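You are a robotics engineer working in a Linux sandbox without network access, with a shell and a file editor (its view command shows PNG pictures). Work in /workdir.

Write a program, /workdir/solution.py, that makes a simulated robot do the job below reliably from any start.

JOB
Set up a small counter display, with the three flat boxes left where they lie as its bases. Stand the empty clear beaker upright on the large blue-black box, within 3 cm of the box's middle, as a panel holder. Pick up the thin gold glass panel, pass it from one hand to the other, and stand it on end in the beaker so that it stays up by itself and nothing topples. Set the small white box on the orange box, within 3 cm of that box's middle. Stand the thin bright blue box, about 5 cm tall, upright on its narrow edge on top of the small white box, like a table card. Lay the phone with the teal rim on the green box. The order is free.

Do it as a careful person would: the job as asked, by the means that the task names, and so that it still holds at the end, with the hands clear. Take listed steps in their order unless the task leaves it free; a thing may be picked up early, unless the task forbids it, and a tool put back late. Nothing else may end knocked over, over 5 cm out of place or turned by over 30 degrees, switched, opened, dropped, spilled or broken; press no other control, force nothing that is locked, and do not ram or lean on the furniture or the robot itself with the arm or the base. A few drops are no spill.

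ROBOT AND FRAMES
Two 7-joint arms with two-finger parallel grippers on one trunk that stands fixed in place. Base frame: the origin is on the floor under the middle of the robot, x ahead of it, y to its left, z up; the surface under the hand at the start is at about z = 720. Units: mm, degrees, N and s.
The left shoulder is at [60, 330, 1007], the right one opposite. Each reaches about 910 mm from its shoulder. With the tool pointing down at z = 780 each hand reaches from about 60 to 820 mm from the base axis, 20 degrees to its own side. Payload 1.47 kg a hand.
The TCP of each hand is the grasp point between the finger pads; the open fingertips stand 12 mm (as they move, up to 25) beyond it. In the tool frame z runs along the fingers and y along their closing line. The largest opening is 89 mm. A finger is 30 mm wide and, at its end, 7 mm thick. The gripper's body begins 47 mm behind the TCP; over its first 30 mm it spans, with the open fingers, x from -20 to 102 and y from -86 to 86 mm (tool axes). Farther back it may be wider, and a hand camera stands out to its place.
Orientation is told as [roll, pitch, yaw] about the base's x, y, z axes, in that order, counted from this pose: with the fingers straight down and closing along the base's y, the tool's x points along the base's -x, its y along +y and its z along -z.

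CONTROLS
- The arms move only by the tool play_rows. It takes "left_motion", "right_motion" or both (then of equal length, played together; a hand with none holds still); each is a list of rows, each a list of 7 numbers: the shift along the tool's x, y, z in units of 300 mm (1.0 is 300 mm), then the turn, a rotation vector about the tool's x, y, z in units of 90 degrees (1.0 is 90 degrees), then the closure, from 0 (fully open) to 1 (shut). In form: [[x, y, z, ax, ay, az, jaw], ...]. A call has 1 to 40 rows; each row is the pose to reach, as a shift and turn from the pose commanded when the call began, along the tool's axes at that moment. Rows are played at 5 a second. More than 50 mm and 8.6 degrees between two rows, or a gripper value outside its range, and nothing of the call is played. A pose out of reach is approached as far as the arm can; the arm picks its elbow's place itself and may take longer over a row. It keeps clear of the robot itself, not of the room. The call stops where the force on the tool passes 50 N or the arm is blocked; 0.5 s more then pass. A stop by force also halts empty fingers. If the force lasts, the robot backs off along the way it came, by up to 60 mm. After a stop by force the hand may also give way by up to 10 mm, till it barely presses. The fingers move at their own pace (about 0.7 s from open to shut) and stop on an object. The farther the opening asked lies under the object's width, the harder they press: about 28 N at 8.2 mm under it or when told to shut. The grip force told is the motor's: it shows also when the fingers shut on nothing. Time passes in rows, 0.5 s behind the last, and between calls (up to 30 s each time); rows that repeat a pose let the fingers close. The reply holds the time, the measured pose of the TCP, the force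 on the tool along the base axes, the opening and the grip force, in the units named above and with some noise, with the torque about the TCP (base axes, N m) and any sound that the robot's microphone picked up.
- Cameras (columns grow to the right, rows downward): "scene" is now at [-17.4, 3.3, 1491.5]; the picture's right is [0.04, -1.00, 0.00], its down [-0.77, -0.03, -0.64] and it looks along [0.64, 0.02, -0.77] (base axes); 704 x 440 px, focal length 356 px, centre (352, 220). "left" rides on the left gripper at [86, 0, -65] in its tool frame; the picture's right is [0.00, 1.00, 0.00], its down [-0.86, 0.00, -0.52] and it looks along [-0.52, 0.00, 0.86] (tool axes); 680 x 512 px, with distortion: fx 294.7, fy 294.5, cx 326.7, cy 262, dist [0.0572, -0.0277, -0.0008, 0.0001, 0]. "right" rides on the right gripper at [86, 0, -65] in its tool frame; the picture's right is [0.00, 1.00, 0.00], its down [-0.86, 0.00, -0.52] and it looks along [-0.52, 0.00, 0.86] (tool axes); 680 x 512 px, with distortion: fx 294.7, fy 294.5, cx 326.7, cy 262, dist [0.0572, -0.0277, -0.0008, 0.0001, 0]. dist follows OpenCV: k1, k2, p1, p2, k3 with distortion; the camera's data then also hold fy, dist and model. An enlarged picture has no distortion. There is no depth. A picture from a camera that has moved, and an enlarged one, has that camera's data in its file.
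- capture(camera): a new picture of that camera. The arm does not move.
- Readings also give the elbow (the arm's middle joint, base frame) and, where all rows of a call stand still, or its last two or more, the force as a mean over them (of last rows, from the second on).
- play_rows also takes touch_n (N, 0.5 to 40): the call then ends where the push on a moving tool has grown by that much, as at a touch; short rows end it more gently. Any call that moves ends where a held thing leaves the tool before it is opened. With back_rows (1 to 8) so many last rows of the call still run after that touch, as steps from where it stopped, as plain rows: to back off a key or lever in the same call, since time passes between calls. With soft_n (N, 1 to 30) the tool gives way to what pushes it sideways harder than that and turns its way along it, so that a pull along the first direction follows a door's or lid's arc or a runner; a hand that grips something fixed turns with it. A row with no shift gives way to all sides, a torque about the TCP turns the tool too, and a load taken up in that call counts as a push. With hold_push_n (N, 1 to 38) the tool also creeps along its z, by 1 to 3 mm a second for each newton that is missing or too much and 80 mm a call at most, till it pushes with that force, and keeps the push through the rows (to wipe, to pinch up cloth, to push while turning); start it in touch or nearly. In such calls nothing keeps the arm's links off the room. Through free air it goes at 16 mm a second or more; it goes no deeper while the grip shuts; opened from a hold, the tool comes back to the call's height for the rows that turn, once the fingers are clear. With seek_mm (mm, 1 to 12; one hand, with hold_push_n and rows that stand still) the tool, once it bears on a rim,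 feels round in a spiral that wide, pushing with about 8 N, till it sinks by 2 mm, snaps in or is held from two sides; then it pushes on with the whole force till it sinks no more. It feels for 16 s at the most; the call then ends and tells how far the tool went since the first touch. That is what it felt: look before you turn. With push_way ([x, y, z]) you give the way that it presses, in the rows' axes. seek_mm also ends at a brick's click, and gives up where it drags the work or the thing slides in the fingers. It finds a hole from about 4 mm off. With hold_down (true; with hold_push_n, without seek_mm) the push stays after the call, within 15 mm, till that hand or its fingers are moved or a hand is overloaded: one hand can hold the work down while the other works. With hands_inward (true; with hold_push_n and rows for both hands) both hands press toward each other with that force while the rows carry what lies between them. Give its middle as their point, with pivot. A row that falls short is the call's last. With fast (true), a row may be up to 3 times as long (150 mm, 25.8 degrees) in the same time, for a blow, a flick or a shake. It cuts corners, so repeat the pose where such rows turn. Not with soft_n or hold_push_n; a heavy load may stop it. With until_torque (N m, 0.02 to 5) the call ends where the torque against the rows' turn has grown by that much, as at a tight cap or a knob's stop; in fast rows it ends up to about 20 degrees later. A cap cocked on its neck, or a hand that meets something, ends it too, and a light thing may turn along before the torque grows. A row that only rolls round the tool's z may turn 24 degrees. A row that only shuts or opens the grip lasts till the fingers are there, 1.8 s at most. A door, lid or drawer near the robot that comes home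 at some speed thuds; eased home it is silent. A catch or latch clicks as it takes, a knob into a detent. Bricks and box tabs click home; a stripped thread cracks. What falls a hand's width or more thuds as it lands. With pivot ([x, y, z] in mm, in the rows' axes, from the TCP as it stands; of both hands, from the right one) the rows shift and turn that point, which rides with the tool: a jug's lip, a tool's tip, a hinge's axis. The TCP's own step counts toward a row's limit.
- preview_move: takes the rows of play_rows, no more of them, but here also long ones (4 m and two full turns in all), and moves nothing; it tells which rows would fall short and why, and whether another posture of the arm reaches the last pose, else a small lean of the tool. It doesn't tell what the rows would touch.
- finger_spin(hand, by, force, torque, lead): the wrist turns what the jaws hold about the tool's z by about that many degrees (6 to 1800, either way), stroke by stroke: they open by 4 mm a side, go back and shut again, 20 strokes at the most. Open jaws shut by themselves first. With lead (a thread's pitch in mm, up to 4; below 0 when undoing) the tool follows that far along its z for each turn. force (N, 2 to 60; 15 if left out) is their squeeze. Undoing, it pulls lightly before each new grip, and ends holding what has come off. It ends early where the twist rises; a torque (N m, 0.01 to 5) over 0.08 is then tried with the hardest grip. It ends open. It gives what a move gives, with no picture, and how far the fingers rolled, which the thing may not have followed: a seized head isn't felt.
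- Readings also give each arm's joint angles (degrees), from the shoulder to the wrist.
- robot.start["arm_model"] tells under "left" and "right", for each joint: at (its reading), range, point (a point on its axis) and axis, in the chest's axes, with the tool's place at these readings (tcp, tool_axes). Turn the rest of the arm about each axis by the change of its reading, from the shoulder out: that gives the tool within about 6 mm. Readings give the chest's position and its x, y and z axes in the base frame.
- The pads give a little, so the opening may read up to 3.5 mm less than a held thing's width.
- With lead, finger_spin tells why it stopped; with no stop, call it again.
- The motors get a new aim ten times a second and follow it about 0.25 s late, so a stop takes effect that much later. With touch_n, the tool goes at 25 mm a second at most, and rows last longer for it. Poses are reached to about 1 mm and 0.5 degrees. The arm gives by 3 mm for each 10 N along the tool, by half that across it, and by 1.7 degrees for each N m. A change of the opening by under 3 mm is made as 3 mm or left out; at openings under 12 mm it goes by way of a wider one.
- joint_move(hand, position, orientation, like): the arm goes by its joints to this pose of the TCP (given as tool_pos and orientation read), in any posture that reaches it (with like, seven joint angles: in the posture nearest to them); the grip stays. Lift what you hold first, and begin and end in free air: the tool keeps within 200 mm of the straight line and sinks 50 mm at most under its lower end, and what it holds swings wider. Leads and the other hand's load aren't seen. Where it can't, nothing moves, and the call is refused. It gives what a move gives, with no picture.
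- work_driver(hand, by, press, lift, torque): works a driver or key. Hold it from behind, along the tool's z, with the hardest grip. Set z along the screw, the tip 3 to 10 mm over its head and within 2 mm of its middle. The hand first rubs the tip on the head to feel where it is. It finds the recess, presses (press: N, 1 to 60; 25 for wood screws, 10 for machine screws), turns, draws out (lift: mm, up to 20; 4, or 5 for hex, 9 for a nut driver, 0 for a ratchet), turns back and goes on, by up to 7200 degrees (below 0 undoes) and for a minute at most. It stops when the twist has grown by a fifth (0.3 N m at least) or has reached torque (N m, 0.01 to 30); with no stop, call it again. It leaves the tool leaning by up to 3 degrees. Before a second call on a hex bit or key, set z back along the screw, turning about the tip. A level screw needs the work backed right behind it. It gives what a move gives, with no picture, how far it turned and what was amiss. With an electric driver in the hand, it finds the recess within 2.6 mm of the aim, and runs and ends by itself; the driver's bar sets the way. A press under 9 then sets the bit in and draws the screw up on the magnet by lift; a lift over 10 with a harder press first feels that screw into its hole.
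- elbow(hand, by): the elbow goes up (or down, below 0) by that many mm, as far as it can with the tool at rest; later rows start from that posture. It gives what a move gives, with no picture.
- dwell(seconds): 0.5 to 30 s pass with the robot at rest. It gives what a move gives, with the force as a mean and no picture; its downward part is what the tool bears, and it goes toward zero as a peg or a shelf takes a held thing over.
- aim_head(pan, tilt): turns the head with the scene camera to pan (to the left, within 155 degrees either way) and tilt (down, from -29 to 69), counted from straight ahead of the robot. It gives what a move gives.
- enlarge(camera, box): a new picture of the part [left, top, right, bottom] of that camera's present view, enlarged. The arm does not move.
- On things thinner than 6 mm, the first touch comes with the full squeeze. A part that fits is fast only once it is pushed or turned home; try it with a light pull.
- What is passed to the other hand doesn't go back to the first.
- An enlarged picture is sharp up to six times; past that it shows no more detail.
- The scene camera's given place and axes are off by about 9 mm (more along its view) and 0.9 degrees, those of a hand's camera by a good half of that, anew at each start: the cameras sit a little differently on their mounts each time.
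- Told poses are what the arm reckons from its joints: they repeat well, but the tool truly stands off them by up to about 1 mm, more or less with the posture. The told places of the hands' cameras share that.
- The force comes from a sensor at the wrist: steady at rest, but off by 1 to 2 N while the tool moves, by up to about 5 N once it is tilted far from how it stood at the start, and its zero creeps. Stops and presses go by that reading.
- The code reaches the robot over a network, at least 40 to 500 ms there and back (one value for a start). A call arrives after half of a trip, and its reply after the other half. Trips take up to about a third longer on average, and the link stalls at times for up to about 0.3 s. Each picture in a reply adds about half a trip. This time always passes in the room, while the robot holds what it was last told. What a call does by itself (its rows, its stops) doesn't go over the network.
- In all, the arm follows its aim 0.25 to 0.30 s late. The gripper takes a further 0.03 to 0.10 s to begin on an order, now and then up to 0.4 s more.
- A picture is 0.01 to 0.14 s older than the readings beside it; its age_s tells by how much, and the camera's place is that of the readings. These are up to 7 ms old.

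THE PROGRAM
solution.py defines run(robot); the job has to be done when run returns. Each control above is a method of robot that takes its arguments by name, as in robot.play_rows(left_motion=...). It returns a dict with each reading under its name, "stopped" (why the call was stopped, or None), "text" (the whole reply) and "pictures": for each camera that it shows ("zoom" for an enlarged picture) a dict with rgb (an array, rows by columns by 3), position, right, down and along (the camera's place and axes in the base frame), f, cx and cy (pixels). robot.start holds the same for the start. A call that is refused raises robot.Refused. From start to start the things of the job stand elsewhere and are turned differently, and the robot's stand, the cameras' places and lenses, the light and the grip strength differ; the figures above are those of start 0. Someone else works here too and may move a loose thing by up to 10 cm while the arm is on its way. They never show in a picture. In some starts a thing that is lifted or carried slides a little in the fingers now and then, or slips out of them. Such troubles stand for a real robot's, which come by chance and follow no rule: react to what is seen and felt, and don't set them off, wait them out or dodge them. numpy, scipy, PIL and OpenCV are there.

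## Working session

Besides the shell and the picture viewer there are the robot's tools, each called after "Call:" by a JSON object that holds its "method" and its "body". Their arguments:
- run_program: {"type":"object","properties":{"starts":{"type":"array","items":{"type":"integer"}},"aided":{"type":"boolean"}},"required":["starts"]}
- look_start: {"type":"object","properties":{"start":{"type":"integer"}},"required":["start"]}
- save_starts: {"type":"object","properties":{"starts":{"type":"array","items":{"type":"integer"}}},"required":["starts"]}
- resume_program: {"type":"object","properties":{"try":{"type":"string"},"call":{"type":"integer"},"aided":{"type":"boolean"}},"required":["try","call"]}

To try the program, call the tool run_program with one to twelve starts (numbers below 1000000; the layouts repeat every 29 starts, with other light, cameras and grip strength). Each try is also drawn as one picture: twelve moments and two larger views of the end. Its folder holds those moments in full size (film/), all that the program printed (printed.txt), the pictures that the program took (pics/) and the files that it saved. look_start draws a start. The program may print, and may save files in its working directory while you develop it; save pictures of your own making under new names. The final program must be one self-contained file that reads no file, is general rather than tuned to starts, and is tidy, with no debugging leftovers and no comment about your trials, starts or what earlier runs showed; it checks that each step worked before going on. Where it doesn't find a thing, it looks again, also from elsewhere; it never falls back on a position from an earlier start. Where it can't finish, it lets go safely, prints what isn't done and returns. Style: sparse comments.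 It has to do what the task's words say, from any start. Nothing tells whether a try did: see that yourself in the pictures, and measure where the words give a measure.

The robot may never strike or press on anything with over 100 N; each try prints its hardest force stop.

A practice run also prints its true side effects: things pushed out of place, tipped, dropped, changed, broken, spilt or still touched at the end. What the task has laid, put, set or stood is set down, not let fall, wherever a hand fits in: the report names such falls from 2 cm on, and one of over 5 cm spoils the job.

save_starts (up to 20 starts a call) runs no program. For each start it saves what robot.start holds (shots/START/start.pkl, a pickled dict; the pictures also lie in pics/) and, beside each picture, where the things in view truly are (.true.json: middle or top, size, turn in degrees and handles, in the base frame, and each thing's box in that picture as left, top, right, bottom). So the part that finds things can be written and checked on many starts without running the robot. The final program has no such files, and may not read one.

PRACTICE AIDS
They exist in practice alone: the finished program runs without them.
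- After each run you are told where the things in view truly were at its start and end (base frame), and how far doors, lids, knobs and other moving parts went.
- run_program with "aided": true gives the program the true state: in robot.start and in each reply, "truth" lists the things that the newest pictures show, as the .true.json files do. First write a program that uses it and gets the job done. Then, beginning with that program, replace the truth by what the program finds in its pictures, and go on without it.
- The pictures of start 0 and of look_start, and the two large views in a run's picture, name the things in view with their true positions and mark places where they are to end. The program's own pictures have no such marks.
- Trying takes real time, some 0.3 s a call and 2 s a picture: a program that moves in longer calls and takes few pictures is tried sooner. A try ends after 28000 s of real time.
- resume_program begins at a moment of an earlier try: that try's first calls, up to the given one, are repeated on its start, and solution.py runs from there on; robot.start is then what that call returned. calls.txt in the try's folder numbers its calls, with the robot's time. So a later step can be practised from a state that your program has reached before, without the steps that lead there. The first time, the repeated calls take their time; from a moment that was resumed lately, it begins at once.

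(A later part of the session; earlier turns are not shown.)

Call:
{"method": "run_program", "body": {"starts": [212,213,214,215,216,217,218,219,220,221,222,223]}}

```text
start 212: the program ran to its end; ended at 320 s after 142 calls; force stops 0; side effects: none; picture: runs/023_start212/film.png
truly, at the start (base frame, mm): clear water beaker middle [540.0, -200.0, 778.0], turned 90.0 degrees; screen box middle [560.0, 41.0, 737.0], turned -22.0 degrees; gold glass back middle [780.0, -100.0, 816.0], turned 90.0 degrees; wipes box middle [822.0, 222.0, 733.0], turned 90.0 degrees; back cover box middle [554.0, 262.0, 732.0], turned 135.0 degrees; blue flux box middle [732.0, 354.0, 745.0], turned -17.0 degrees; teal phone middle [753.0, 97.0, 724.0], turned 143.0 degrees; battery box middle [518.0, -372.0, 731.0], turned -125.0 degrees
truly, at the end (base frame, mm): clear water beaker middle [562.0, 42.0, 813.0], turned 68.0 degrees; screen box middle [560.0, 41.0, 737.0], turned -22.0 degrees; gold glass back middle [561.0, 42.0, 857.0], turned -159.0 degrees; wipes box middle [554.0, 263.0, 758.0], turned -45.0 degrees; back cover box middle [554.0, 262.0, 732.0], turned 135.0 degrees; blue flux box middle [554.0, 263.0, 796.0], turned -45.0 degrees; teal phone middle [517.0, -373.0, 746.0], turned -139.0 degrees; battery box middle [518.0, -372.0, 731.0], turned -125.0 degrees; red phone middle [550.0, 550.0, 724.0], turned 90.0 degrees
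truly, parts that move: new phone battery pull tab turns from -9 (shut) to 180 (open) degrees: -9 at the start, -9 to -9 on the way, -9 at the end; ports drawer slides from 0 (shut) to 105 (open) mm: 0 at the start, 0 to 0 on the way, 0 at the end; brackets drawer slides from 0 (shut) to 105 (open) mm: 0 at the start, 0 to 0 on the way, 0 at the end; alcohol pump dish slides from 0 (shut) to 4 (open) mm: -0 at the start, -0 to -0 on the way, -0 at the end; charge key slides from 0 (shut) to 2 (open) mm: -0 at the start, -0 to -0 on the way, -0 at the end; new phone battery lead turns from -10 (shut) to 170 (open) degrees: -0.1 at the start, -0.1 to -0.1 on the way, -0.1 at the end; flat phone battery lead turns from -10 (shut) to 170 (open) degrees: -0.1 at the start, -0.1 to -0.1 on the way, -0.1 at the end; scrap drawer slides from 0 (shut) to 105 (open) mm: 0 at the start, 0 to 0 on the way, 0 at the end

start 213: the program ran to its end; ended at 434 s after 216 calls; force stops 0; side effects: none; picture: runs/023_start213/film.png
truly, at the start (base frame, mm): clear water beaker middle [540.0, -250.0, 778.0], turned 90.0 degrees; screen box middle [540.0, -75.0, 737.0], turned 143.0 degrees; gold glass back middle [780.0, -150.0, 816.0], turned 90.0 degrees; wipes box middle [700.0, 115.0, 733.0], turned -94.0 degrees; back cover box middle [486.0, 150.0, 732.0], turned -174.0 degrees; blue flux box middle [713.0, 318.0, 745.0], turned 84.0 degrees; teal phone middle [721.0, -19.0, 724.0], turned 164.0 degrees; battery box middle [570.0, -375.0, 731.0], turned -103.0 degrees
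truly, at the end (base frame, mm): clear water beaker middle [541.0, -74.0, 813.0], turned 53.0 degrees; screen box middle [540.0, -75.0, 737.0], turned 143.0 degrees; gold glass back middle [652.0, -141.0, 721.0], turned 157.0 degrees; wipes box middle [486.0, 150.0, 758.0], turned 97.0 degrees; back cover box middle [486.0, 150.0, 732.0], turned -174.0 degrees; blue flux box middle [486.0, 149.0, 796.0], turned 97.0 degrees; teal phone middle [571.0, -375.0, 746.0], turned -103.0 degrees; battery box middle [570.0, -375.0, 731.0], turned -103.0 degrees; red phone middle [550.0, 500.0, 724.0], turned 90.0 degrees
truly, parts that move: new phone battery pull tab turns from -9 (shut) to 180 (open) degrees: -9 at the start, -9 to -9 on the way, -9 at the end; ports drawer slides from 0 (shut) to 105 (open) mm: 0 at the start, 0 to 0 on the way, 0 at the end; brackets drawer slides from 0 (shut) to 105 (open) mm: 0 at the start, 0 to 0 on the way, 0 at the end; scrap drawer slides from 0 (shut) to 105 (open) mm: 0 at the start, 0 to 0 on the way, 0 at the end; alcohol pump dish slides from 0 (shut) to 4 (open) mm: -0 at the start, -0 to -0 on the way, -0 at the end; new phone battery lead turns from -10 (shut) to 170 (open) degrees: -0.1 at the start, -0.1 to -0.1 on the way, -0.1 at the end; cameras drawer slides from 0 (shut) to 105 (open) mm: 0 at the start, 0 to 0 on the way, 0 at the end; trays drawer slides from 0 (shut) to 105 (open) mm: 0 at the start, 0 to 0 on the way, 0 at the end
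Setback: the panel slipped out of the right hand
Setback: the phone is no longer between the fingers
Setback: the phone is no longer between the fingers
Setback: the phone slipped out of the right hand
Not done: the panel is not in its place at the beaker.

start 214: the program ran to its end; ended at 286 s after 132 calls; force stops 0; side effects: none; picture: runs/023_start214/film.png
truly, at the start (base frame, mm): clear water beaker middle [490.0, -100.0, 778.0], turned 90.0 degrees; screen box middle [453.0, 83.0, 737.0], turned -49.0 degrees; gold glass back middle [730.0, 0.0, 816.0], turned 90.0 degrees; wipes box middle [529.0, 236.0, 733.0], turned -126.0 degrees; back cover box middle [500.0, 350.0, 732.0], turned 90.0 degrees; blue flux box middle [663.0, 374.0, 745.0], turned -59.0 degrees; teal phone middle [706.0, 189.0, 724.0], turned -95.0 degrees; battery box middle [447.0, -282.0, 731.0], turned 47.0 degrees
truly, at the end (base frame, mm): clear water beaker middle [457.0, 85.0, 813.0], turned 131.0 degrees; screen box middle [453.0, 83.0, 737.0], turned -49.0 degrees; gold glass back middle [458.0, 85.0, 857.0], turned 23.0 degrees; wipes box middle [501.0, 350.0, 758.0], turned 180.0 degrees; back cover box middle [500.0, 350.0, 732.0], turned 90.0 degrees; blue flux box middle [503.0, 349.0, 796.0], turned -91.0 degrees; teal phone middle [445.0, -283.0, 746.0], turned -132.0 degrees; battery box middle [447.0, -282.0, 731.0], turned 47.0 degrees; red phone middle [500.0, 650.0, 724.0], turned 90.0 degrees; charge key middle [666.0, -525.0, 742.0], slid to -0.0 (shut 0.0, open 2.0)
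truly, parts that move: charge key slides from 0 (shut) to 2 (open) mm: -0 at the start, -0 to -0 on the way, -0 at the end; new phone battery pull tab turns from -9 (shut) to 180 (open) degrees: -9 at the start, -9 to -9 on the way, -9 at the end; ports drawer slides from 0 (shut) to 105 (open) mm: 0 at the start, 0 to 0 on the way, 0 at the end; new phone battery lead turns from -10 (shut) to 170 (open) degrees: -0.1 at the start, -0.1 to -0.1 on the way, -0.1 at the end; alcohol pump dish slides from 0 (shut) to 4 (open) mm: -0 at the start, -0 to -0 on the way, -0 at the end; flat phone battery lead turns from -10 (shut) to 170 (open) degrees: -0.1 at the start, -0.1 to -0.1 on the way, -0.1 at the end; swivel cap turns from 0 (shut) to 360 (open) degrees: 0 at the start, 0 to 0 on the way, 0 at the end; brackets drawer slides from 0 (shut) to 105 (open) mm: 0 at the start, 0 to 0 on the way, 0 at the end

start 215: the program ran to its end; ended at 290 s after 137 calls; force stops 0; side effects: none; picture: runs/023_start215/film.png
truly, at the start (base frame, mm): clear water beaker middle [490.0, -150.0, 778.0], turned 90.0 degrees; screen box middle [521.0, 14.0, 737.0], turned -159.0 degrees; gold glass back middle [730.0, -50.0, 816.0], turned 90.0 degrees; wipes box middle [754.0, 220.0, 733.0], turned -160.0 degrees; back cover box middle [520.0, 330.0, 732.0], turned 43.0 degrees; blue flux box middle [728.0, 410.0, 745.0], turned 99.0 degrees; teal phone middle [577.0, 174.0, 724.0], turned 88.0 degrees; battery box middle [443.0, -360.0, 731.0], turned 117.0 degrees
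truly, at the end (base frame, mm): clear water beaker middle [518.0, 13.0, 813.0], turned 111.0 degrees; screen box middle [521.0, 14.0, 737.0], turned -159.0 degrees; gold glass back middle [520.0, 13.0, 857.0], turned 16.0 degrees; wipes box middle [520.0, 330.0, 758.0], turned 43.0 degrees; back cover box middle [520.0, 330.0, 732.0], turned 43.0 degrees; blue flux box middle [521.0, 329.0, 796.0], turned 43.0 degrees; teal phone middle [447.0, -359.0, 746.0], turned -63.0 degrees; battery box middle [443.0, -360.0, 731.0], turned 117.0 degrees; red phone middle [500.0, 600.0, 724.0], turned 90.0 degrees; charge key middle [666.0, -575.0, 742.0], slid to -0.0 (shut 0.0, open 2.0)
truly, parts that move: charge key slides from 0 (shut) to 2 (open) mm: -0 at the start, -0 to -0 on the way, -0 at the end; new phone battery pull tab turns from -9 (shut) to 180 (open) degrees: -9 at the start, -9 to -9 on the way, -9 at the end; ports drawer slides from 0 (shut) to 105 (open) mm: 0 at the start, 0 to 0 on the way, 0 at the end; brackets drawer slides from 0 (shut) to 105 (open) mm: 0 at the start, 0 to 0 on the way, 0 at the end; new phone battery lead turns from -10 (shut) to 170 (open) degrees: -0.1 at the start, -0.1 to -0.1 on the way, -0.1 at the end; alcohol pump dish slides from 0 (shut) to 4 (open) mm: -0 at the start, -0 to -0 on the way, -0 at the end; flat phone battery lead turns from -10 (shut) to 170 (open) degrees: -0.1 at the start, -0.1 to -0.1 on the way, -0.1 at the end; old phone battery pull tab turns from -9 (shut) to 180 (open) degrees: -9 at the start, -9 to -9 on the way, -9 at the end

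start 216: the program ran to its end; ended at 284 s after 136 calls; force stops 0; side effects: none; picture: runs/023_start216/film.png
truly, at the start (base frame, mm): clear water beaker middle [540.0, -100.0, 778.0], turned 90.0 degrees; screen box middle [593.0, 174.0, 737.0], turned 0.0 degrees; gold glass back middle [780.0, 0.0, 816.0], turned 90.0 degrees; wipes box middle [700.0, 290.0, 733.0], turned 90.0 degrees; back cover box middle [449.0, 326.0, 732.0], turned 172.0 degrees; blue flux box middle [613.0, 376.0, 745.0], turned 73.0 degrees; teal phone middle [735.0, 208.0, 724.0], turned 92.0 degrees; battery box middle [473.0, -225.0, 731.0], turned -160.0 degrees
truly, at the end (base frame, mm): clear water beaker middle [595.0, 175.0, 813.0], turned 89.0 degrees; screen box middle [593.0, 174.0, 737.0], turned 0.0 degrees; gold glass back middle [594.0, 175.0, 857.0], turned 114.0 degrees; wipes box middle [443.0, 328.0, 758.0], turned 82.0 degrees; back cover box middle [449.0, 326.0, 732.0], turned 172.0 degrees; blue flux box middle [443.0, 329.0, 796.0], turned 84.0 degrees; teal phone middle [475.0, -227.0, 746.0], turned 21.0 degrees; battery box middle [473.0, -225.0, 731.0], turned -160.0 degrees; red phone middle [550.0, 650.0, 724.0], turned 90.0 degrees
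truly, parts that move: new phone battery pull tab turns from -9 (shut) to 180 (open) degrees: -9 at the start, -9 to -9 on the way, -9 at the end; charge key slides from 0 (shut) to 2 (open) mm: -0 at the start, -0 to -0 on the way, -0 at the end; alcohol pump dish slides from 0 (shut) to 4 (open) mm: -0 at the start, -0 to -0 on the way, -0 at the end; flat phone battery lead turns from -10 (shut) to 170 (open) degrees: -0.1 at the start, -0.1 to -0.1 on the way, -0.1 at the end; swivel cap turns from 0 (shut) to 360 (open) degrees: 0 at the start, 0 to 0 on the way, 0 at the end; ports drawer slides from 0 (shut) to 105 (open) mm: 0 at the start, 0 to 0 on the way, 0 at the end; brackets drawer slides from 0 (shut) to 105 (open) mm: 0 at the start, 0 to 0 on the way, 0 at the end; scrap drawer slides from 0 (shut) to 105 (open) mm: 0 at the start, 0 to 0 on the way, 0 at the end

start 217: the program ran to its end; ended at 367 s after 153 calls; force stops 0; side effects: none; picture: runs/023_start217/film.png
truly, at the start (base frame, mm): clear water beaker middle [490.0, -150.0, 778.0], turned 90.0 degrees; screen box middle [441.0, 135.0, 737.0], turned -65.0 degrees; gold glass back middle [730.0, -50.0, 816.0], turned 90.0 degrees; wipes box middle [690.0, 186.0, 733.0], turned -5.0 degrees; back cover box middle [435.0, 302.0, 732.0], turned -86.0 degrees; blue flux box middle [619.0, 384.0, 745.0], turned -164.0 degrees; teal phone middle [675.0, 54.0, 724.0], turned -98.0 degrees; battery box middle [462.0, -293.0, 731.0], turned -59.0 degrees
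truly, at the end (base frame, mm): clear water beaker middle [444.0, 135.0, 813.0], turned 115.0 degrees; screen box middle [441.0, 135.0, 737.0], turned -65.0 degrees; gold glass back middle [445.0, 135.0, 857.0], turned 30.0 degrees; wipes box middle [435.0, 303.0, 758.0], turned 94.0 degrees; back cover box middle [435.0, 302.0, 732.0], turned -86.0 degrees; blue flux box middle [434.0, 303.0, 796.0], turned -86.0 degrees; teal phone middle [463.0, -295.0, 746.0], turned -30.0 degrees; battery box middle [462.0, -293.0, 731.0], turned -59.0 degrees; red phone middle [500.0, 600.0, 724.0], turned 90.0 degrees; charge key middle [666.0, -575.0, 742.0], slid to -0.0 (shut 0.0, open 2.0)
truly, parts that move: charge key slides from 0 (shut) to 2 (open) mm: -0 at the start, -0 to -0 on the way, -0 at the end; new phone battery pull tab turns from -9 (shut) to 180 (open) degrees: -9 at the start, -9 to -9 on the way, -9 at the end; ports drawer slides from 0 (shut) to 105 (open) mm: 0 at the start, 0 to 0 on the way, 0 at the end; brackets drawer slides from 0 (shut) to 105 (open) mm: 0 at the start, 0 to 0 on the way, 0 at the end; new phone battery lead turns from -10 (shut) to 170 (open) degrees: -0.1 at the start, -0.1 to -0.1 on the way, -0.1 at the end; alcohol pump dish slides from 0 (shut) to 4 (open) mm: -0 at the start, -0 to -0 on the way, -0 at the end; flat phone battery lead turns from -10 (shut) to 170 (open) degrees: -0.1 at the start, -0.1 to -0.1 on the way, -0.1 at the end; old phone battery pull tab turns from -9 (shut) to 180 (open) degrees: -9 at the start, -9 to -9 on the way, -9 at the end
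Setback: the phone is no longer between the fingers

start 218: the program ran to its end; ended at 289 s after 144 calls; force stops 0; side effects: none; picture: runs/023_start218/film.png
truly, at the start (base frame, mm): clear water beaker middle [540.0, -150.0, 778.0], turned 90.0 degrees; screen box middle [513.0, 34.0, 737.0], turned 161.0 degrees; gold glass back middle [780.0, -50.0, 816.0], turned 90.0 degrees; wipes box middle [741.0, 194.0, 733.0], turned 122.0 degrees; back cover box middle [557.0, 329.0, 732.0], turned 119.0 degrees; blue flux box middle [773.0, 411.0, 745.0], turned -177.0 degrees; teal phone middle [559.0, 193.0, 724.0], turned -88.0 degrees; battery box middle [458.0, -294.0, 731.0], turned 82.0 degrees
truly, at the end (base frame, mm): clear water beaker middle [515.0, 34.0, 813.0], turned 70.0 degrees; screen box middle [513.0, 34.0, 737.0], turned 161.0 degrees; gold glass back middle [514.0, 34.0, 857.0], turned 133.0 degrees; wipes box middle [559.0, 330.0, 758.0], turned -61.0 degrees; back cover box middle [557.0, 329.0, 732.0], turned 119.0 degrees; blue flux box middle [558.0, 327.0, 796.0], turned -62.0 degrees; teal phone middle [455.0, -295.0, 746.0], turned 81.0 degrees; battery box middle [458.0, -294.0, 731.0], turned 82.0 degrees; red phone middle [550.0, 600.0, 724.0], turned 90.0 degrees
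truly, parts that move: new phone battery pull tab turns from -9 (shut) to 180 (open) degrees: -9 at the start, -9 to -9 on the way, -9 at the end; ports drawer slides from 0 (shut) to 105 (open) mm: 0 at the start, 0 to 0 on the way, 0 at the end; charge key slides from 0 (shut) to 2 (open) mm: -0 at the start, -0 to -0 on the way, -0 at the end; alcohol pump dish slides from 0 (shut) to 4 (open) mm: -0 at the start, -0 to -0 on the way, -0 at the end; flat phone battery lead turns from -10 (shut) to 170 (open) degrees: -0.1 at the start, -0.1 to -0.1 on the way, -0.1 at the end; old phone battery pull tab turns from -9 (shut) to 180 (open) degrees: -9 at the start, -9 to -9 on the way, -9 at the end; brackets drawer slides from 0 (shut) to 105 (open) mm: 0 at the start, 0 to 0 on the way, 0 at the end; scrap drawer slides from 0 (shut) to 105 (open) mm: 0 at the start, 0 to 0 on the way, 0 at the end

start 219: the program ran to its end; ended at 303 s after 138 calls; force stops 0; side effects: none; picture: runs/023_start219/film.png
truly, at the start (base frame, mm): clear water beaker middle [540.0, -150.0, 778.0], turned 90.0 degrees; screen box middle [479.0, 69.0, 737.0], turned -1.0 degrees; gold glass back middle [780.0, -50.0, 816.0], turned 90.0 degrees; wipes box middle [614.0, 196.0, 733.0], turned 49.0 degrees; back cover box middle [469.0, 281.0, 732.0], turned -176.0 degrees; blue flux box middle [610.0, 306.0, 745.0], turned 86.0 degrees; teal phone middle [659.0, -69.0, 724.0], turned -171.0 degrees; battery box middle [587.0, -350.0, 731.0], turned 103.0 degrees
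truly, at the end (base frame, mm): clear water beaker middle [479.0, 69.0, 813.0], turned 88.0 degrees; screen box middle [479.0, 69.0, 737.0], turned -1.0 degrees; gold glass back middle [479.0, 68.0, 857.0], turned -77.0 degrees; wipes box middle [467.0, 282.0, 758.0], turned 4.0 degrees; back cover box middle [469.0, 281.0, 732.0], turned -176.0 degrees; blue flux box middle [468.0, 282.0, 796.0], turned 94.0 degrees; teal phone middle [586.0, -352.0, 746.0], turned 103.0 degrees; battery box middle [587.0, -350.0, 731.0], turned 103.0 degrees; red phone middle [550.0, 600.0, 724.0], turned 90.0 degrees
truly, parts that move: new phone battery pull tab turns from -9 (shut) to 180 (open) degrees: -9 at the start, -9 to -9 on the way, -9 at the end; ports drawer slides from 0 (shut) to 105 (open) mm: 0 at the start, 0 to 0 on the way, 0 at the end; charge key slides from 0 (shut) to 2 (open) mm: -0 at the start, -0 to -0 on the way, -0 at the end; alcohol pump dish slides from 0 (shut) to 4 (open) mm: -0 at the start, -0 to -0 on the way, -0 at the end; flat phone battery lead turns from -10 (shut) to 170 (open) degrees: -0.1 at the start, -0.1 to -0.1 on the way, -0.1 at the end; heat dial turns from 0 (shut) to 270 (open) degrees: 0 at the start, 0 to 0 on the way, 0 at the end; brackets drawer slides from 0 (shut) to 105 (open) mm: 0 at the start, 0 to 0 on the way, 0 at the end; scrap drawer slides from 0 (shut) to 105 (open) mm: 0 at the start, 0 to 0 on the way, 0 at the end

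start 220: the program ran to its end; ended at 296 s after 144 calls; force stops 0; side effects: none; picture: runs/023_start220/film.png
truly, at the start (base frame, mm): clear water beaker middle [540.0, -150.0, 778.0], turned 90.0 degrees; screen box middle [509.0, 7.0, 737.0], turned 62.0 degrees; gold glass back middle [780.0, -50.0, 816.0], turned 90.0 degrees; wipes box middle [632.0, 193.0, 733.0], turned -123.0 degrees; back cover box middle [479.0, 232.0, 732.0], turned 60.0 degrees; blue flux box middle [582.0, 388.0, 745.0], turned -139.0 degrees; teal phone middle [734.0, 252.0, 724.0], turned -17.0 degrees; battery box middle [528.0, -256.0, 731.0], turned 84.0 degrees
truly, at the end (base frame, mm): clear water beaker middle [511.0, 5.0, 813.0], turned 153.0 degrees; screen box middle [509.0, 7.0, 737.0], turned 62.0 degrees; gold glass back middle [512.0, 5.0, 857.0], turned -51.0 degrees; wipes box middle [480.0, 231.0, 758.0], turned -120.0 degrees; back cover box middle [479.0, 232.0, 732.0], turned 60.0 degrees; blue flux box middle [479.0, 230.0, 796.0], turned -30.0 degrees; teal phone middle [528.0, -256.0, 746.0], turned -111.0 degrees; battery box middle [528.0, -256.0, 731.0], turned 84.0 degrees; red phone middle [550.0, 600.0, 724.0], turned 90.0 degrees
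truly, parts that move: new phone battery pull tab turns from -9 (shut) to 180 (open) degrees: -9 at the start, -9 to -9 on the way, -9 at the end; ports drawer slides from 0 (shut) to 105 (open) mm: 0 at the start, 0 to 0 on the way, 0 at the end; charge key slides from 0 (shut) to 2 (open) mm: -0 at the start, -0 to -0 on the way, -0 at the end; alcohol pump dish slides from 0 (shut) to 4 (open) mm: -0 at the start, -0 to -0 on the way, -0 at the end; brackets drawer slides from 0 (shut) to 105 (open) mm: 0 at the start, 0 to 0 on the way, 0 at the end; scrap drawer slides from 0 (shut) to 105 (open) mm: 0 at the start, 0 to 0 on the way, 0 at the end; new phone battery lead turns from -10 (shut) to 170 (open) degrees: -0.1 at the start, -0.1 to -0.1 on the way, -0.1 at the end; old phone battery pull tab turns from -9 (shut) to 180 (open) degrees: -9 at the start, -9 to -9 on the way, -9 at the end

start 221: the program ran to its end; ended at 361 s after 162 calls; force stops 0; side effects: none; picture: runs/023_start221/film.png
truly, at the start (base frame, mm): clear water beaker middle [490.0, -200.0, 778.0], turned 90.0 degrees; screen box middle [421.0, -15.0, 737.0], turned -81.0 degrees; gold glass back middle [730.0, -100.0, 816.0], turned 90.0 degrees; wipes box middle [643.0, 148.0, 733.0], turned 107.0 degrees; back cover box middle [458.0, 194.0, 732.0], turned -54.0 degrees; blue flux box middle [592.0, 355.0, 745.0], turned -44.0 degrees; teal phone middle [723.0, 288.0, 724.0], turned -152.0 degrees; battery box middle [477.0, -378.0, 731.0], turned 98.0 degrees
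truly, at the end (base frame, mm): clear water beaker middle [420.0, -15.0, 813.0], turned 9.0 degrees; screen box middle [421.0, -15.0, 737.0], turned -81.0 degrees; gold glass back middle [418.0, -16.0, 857.0], turned -148.0 degrees; wipes box middle [459.0, 194.0, 758.0], turned 126.0 degrees; back cover box middle [458.0, 194.0, 732.0], turned -54.0 degrees; blue flux box middle [461.0, 196.0, 796.0], turned -55.0 degrees; teal phone middle [476.0, -378.0, 746.0], turned 98.0 degrees; battery box middle [477.0, -378.0, 731.0], turned 98.0 degrees; red phone middle [500.0, 550.0, 724.0], turned 90.0 degrees; charge key middle [666.0, -625.0, 742.0], slid to -0.0 (shut 0.0, open 2.0)
truly, parts that move: new phone battery pull tab turns from -9 (shut) to 180 (open) degrees: -9 at the start, -9 to -9 on the way, -9 at the end; ports drawer slides from 0 (shut) to 105 (open) mm: 0 at the start, 0 to 0 on the way, 0 at the end; brackets drawer slides from 0 (shut) to 105 (open) mm: 0 at the start, 0 to 0 on the way, 0 at the end; scrap drawer slides from 0 (shut) to 105 (open) mm: 0 at the start, 0 to 0 on the way, 0 at the end; new phone battery lead turns from -10 (shut) to 170 (open) degrees: -0.1 at the start, -0.1 to -0.1 on the way, -0.1 at the end; alcohol pump dish slides from 0 (shut) to 4 (open) mm: -0 at the start, -0 to -0 on the way, -0 at the end; charge key slides from 0 (shut) to 2 (open) mm: -0 at the start, -0 to -0 on the way, -0 at the end; trays drawer slides from 0 (shut) to 105 (open) mm: 0 at the start, 0 to 0 on the way, 0 at the end

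start 222: the program ran to its end; ended at 281 s after 139 calls; force stops 0; side effects: none; picture: runs/023_start222/film.png
truly, at the start (base frame, mm): clear water beaker middle [540.0, -150.0, 778.0], turned 90.0 degrees; screen box middle [482.0, 25.0, 737.0], turned -171.0 degrees; gold glass back middle [780.0, -50.0, 816.0], turned 90.0 degrees; wipes box middle [687.0, 193.0, 733.0], turned -6.0 degrees; back cover box middle [550.0, 274.0, 732.0], turned 149.0 degrees; blue flux box middle [684.0, 321.0, 745.0], turned -28.0 degrees; teal phone middle [653.0, -22.0, 724.0], turned -94.0 degrees; battery box middle [608.0, -411.0, 731.0], turned -73.0 degrees
truly, at the end (base frame, mm): clear water beaker middle [483.0, 24.0, 813.0], turned 99.0 degrees; screen box middle [482.0, 25.0, 737.0], turned -171.0 degrees; gold glass back middle [483.0, 24.0, 857.0], turned 62.0 degrees; wipes box middle [551.0, 275.0, 758.0], turned 149.0 degrees; back cover box middle [550.0, 274.0, 732.0], turned 149.0 degrees; blue flux box middle [551.0, 273.0, 796.0], turned -31.0 degrees; teal phone middle [609.0, -408.0, 746.0], turned 107.0 degrees; battery box middle [608.0, -411.0, 731.0], turned -73.0 degrees; red phone middle [550.0, 600.0, 724.0], turned 90.0 degrees
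truly, parts that move: new phone battery pull tab turns from -9 (shut) to 180 (open) degrees: -9 at the start, -9 to -9 on the way, -9 at the end; ports drawer slides from 0 (shut) to 105 (open) mm: 0 at the start, 0 to 0 on the way, 0 at the end; charge key slides from 0 (shut) to 2 (open) mm: -0 at the start, -0 to -0 on the way, -0 at the end; alcohol pump dish slides from 0 (shut) to 4 (open) mm: -0 at the start, -0 to -0 on the way, -0 at the end; flat phone battery lead turns from -10 (shut) to 170 (open) degrees: -0.1 at the start, -0.1 to -0.1 on the way, -0.1 at the end; heat dial turns from 0 (shut) to 270 (open) degrees: 0 at the start, 0 to 0 on the way, 0 at the end; brackets drawer slides from 0 (shut) to 105 (open) mm: 0 at the start, 0 to 0 on the way, 0 at the end; new phone battery lead turns from -10 (shut) to 170 (open) degrees: -0.1 at the start, -0.1 to -0.1 on the way, -0.1 at the end

start 223: the program ran to its end; ended at 354 s after 179 calls; force stops 0; side effects: none; picture: runs/023_start223/film.png
truly, at the start (base frame, mm): clear water beaker middle [540.0, -150.0, 778.0], turned 90.0 degrees; screen box middle [533.0, 21.0, 737.0], turned 119.0 degrees; gold glass back middle [780.0, -50.0, 816.0], turned 90.0 degrees; wipes box middle [602.0, 165.0, 733.0], turned -33.0 degrees; back cover box middle [469.0, 250.0, 732.0], turned -91.0 degrees; blue flux box middle [627.0, 334.0, 745.0], turned 64.0 degrees; teal phone middle [784.0, 219.0, 724.0], turned -167.0 degrees; battery box middle [501.0, -287.0, 731.0], turned -24.0 degrees
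truly, at the end (base frame, mm): clear water beaker middle [533.0, 21.0, 813.0], turned 28.0 degrees; screen box middle [533.0, 21.0, 737.0], turned 119.0 degrees; gold glass back middle [532.0, 21.0, 857.0], turned 164.0 degrees; wipes box middle [471.0, 251.0, 758.0], turned -1.0 degrees; back cover box middle [469.0, 250.0, 732.0], turned -91.0 degrees; blue flux box middle [469.0, 252.0, 796.0], turned 89.0 degrees; teal phone middle [501.0, -286.0, 746.0], turned 171.0 degrees; battery box middle [501.0, -287.0, 731.0], turned -24.0 degrees; red phone middle [550.0, 600.0, 724.0], turned 90.0 degrees
truly, parts that move: new phone battery pull tab turns from -9 (shut) to 180 (open) degrees: -9 at the start, -9 to -9 on the way, -9 at the end; ports drawer slides from 0 (shut) to 105 (open) mm: 0 at the start, 0 to 0 on the way, 0 at the end; charge key slides from 0 (shut) to 2 (open) mm: -0 at the start, -0 to -0 on the way, -0 at the end; alcohol pump dish slides from 0 (shut) to 4 (open) mm: -0 at the start, -0 to -0 on the way, -0 at the end; brackets drawer slides from 0 (shut) to 105 (open) mm: 0 at the start, 0 to 0 on the way, 0 at the end; scrap drawer slides from 0 (shut) to 105 (open) mm: 0 at the start, 0 to 0 on the way, 0 at the end; new phone battery lead turns from -10 (shut) to 170 (open) degrees: -0.1 at the start, -0.1 to -0.1 on the way, -0.1 at the end; cameras drawer slides from 0 (shut) to 105 (open) mm: 0 at the start, 0 to 0 on the way, 0 at the end
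Setback: the blue box slipped out of the left hand
```

View /workdir/runs/023_start213/film.png

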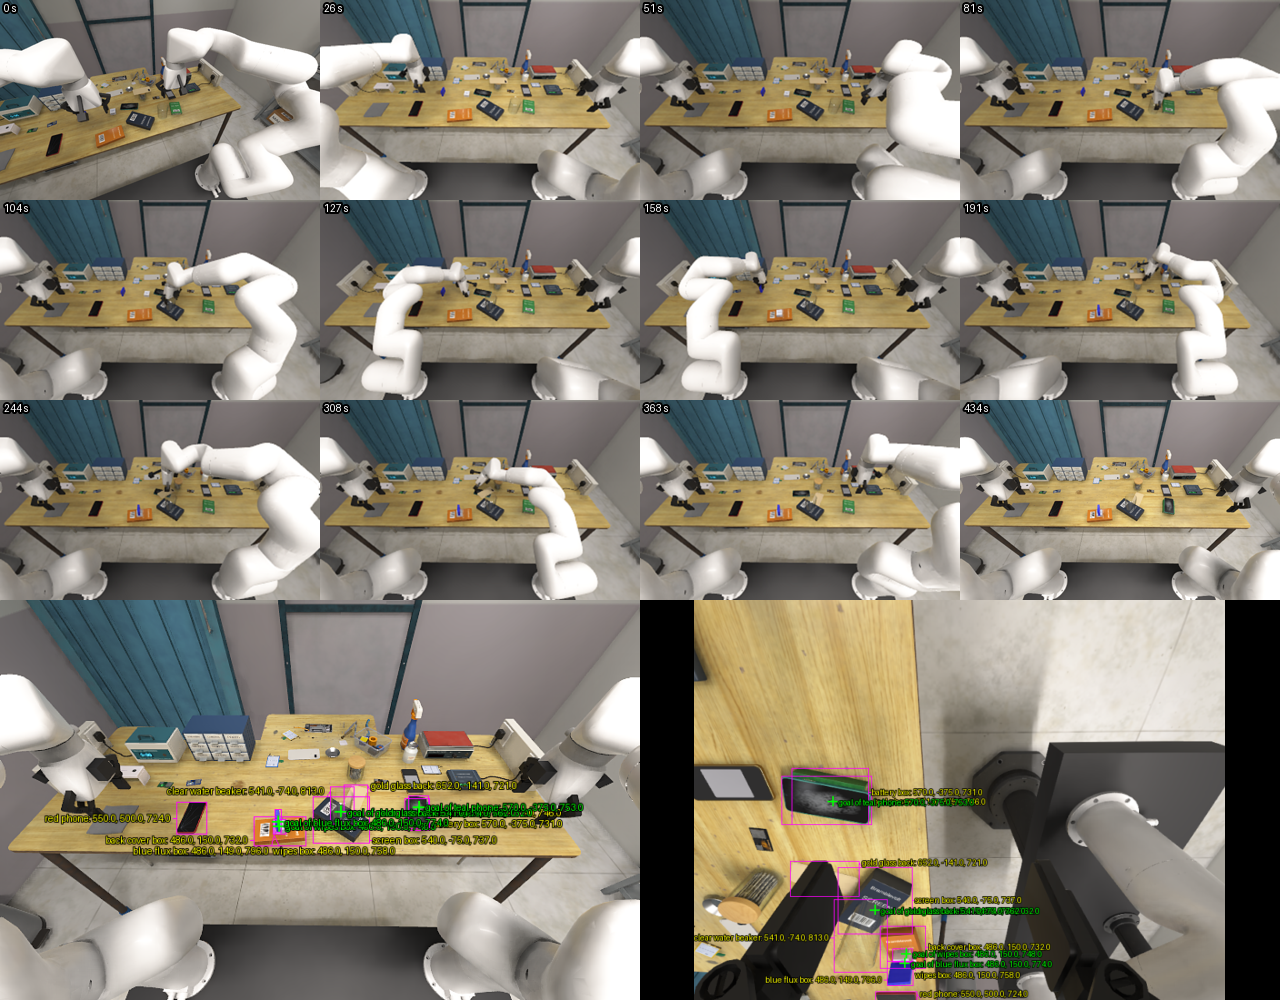

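View /workdir/v/203_blue.png

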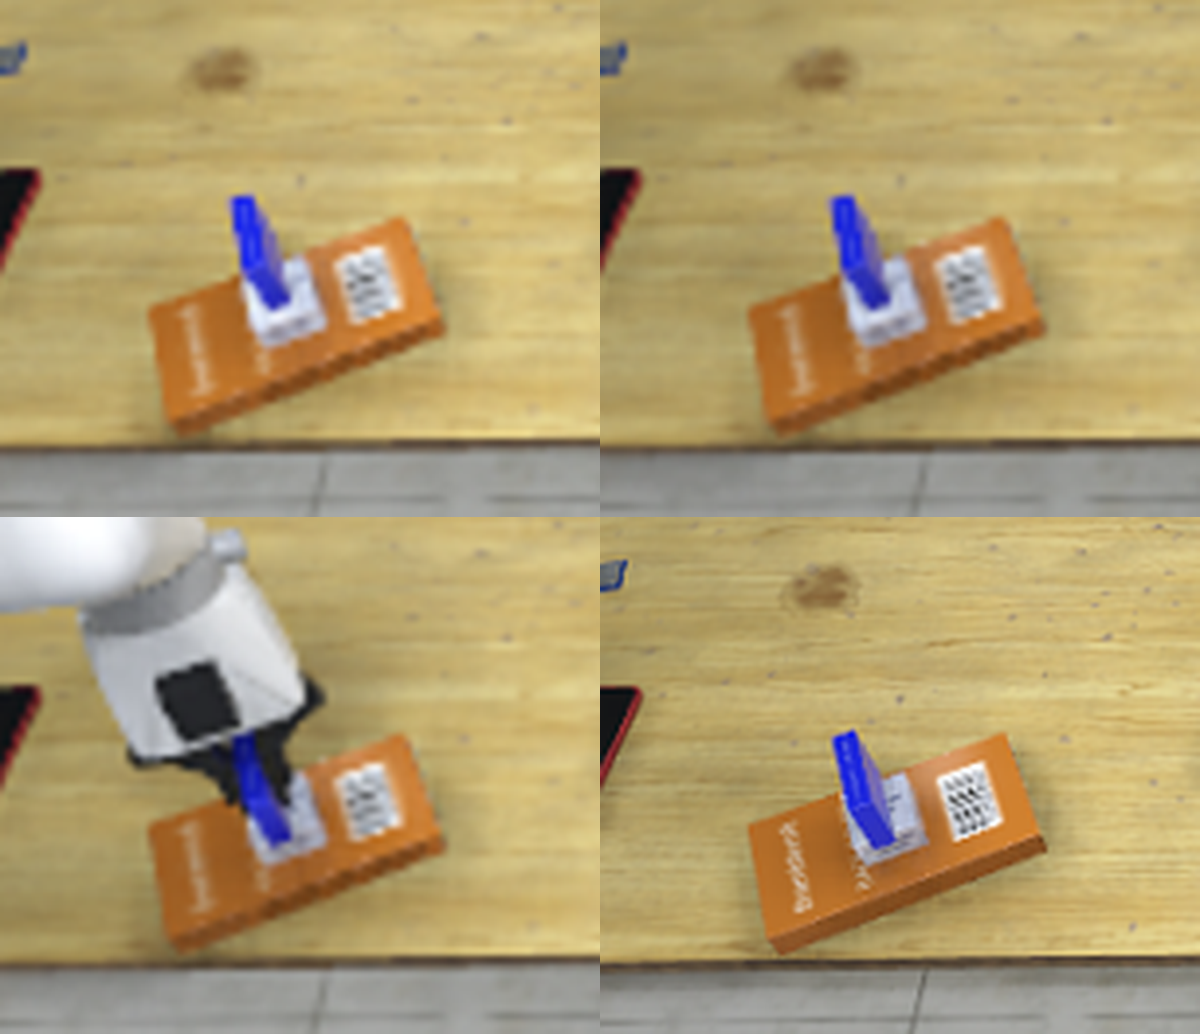

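```bash
cd /workdir; wc -l src/*.py; cat build.sh
```

```text
  145 src/a_geom.py
  211 src/b_arm.py
  196 src/c_plan.py
  213 src/d_view.py
  166 src/e_eyes.py
  543 src/f_job.py
  104 src/z_dev.py
 1578 total
#!/bin/bash
# ./build.sh [dev [extra.py]]
cd /workdir
cat src/a_geom.py src/b_arm.py src/c_plan.py src/d_view.py src/e_eyes.py src/f_job.py > /tmp/sol.py
if [ "$1" = dev ]; then cat src/z_dev.py $2 >> /tmp/sol.py; fi
python3 -m py_compile /tmp/sol.py && cp /tmp/sol.py solution.py; wc -l solution.py
```

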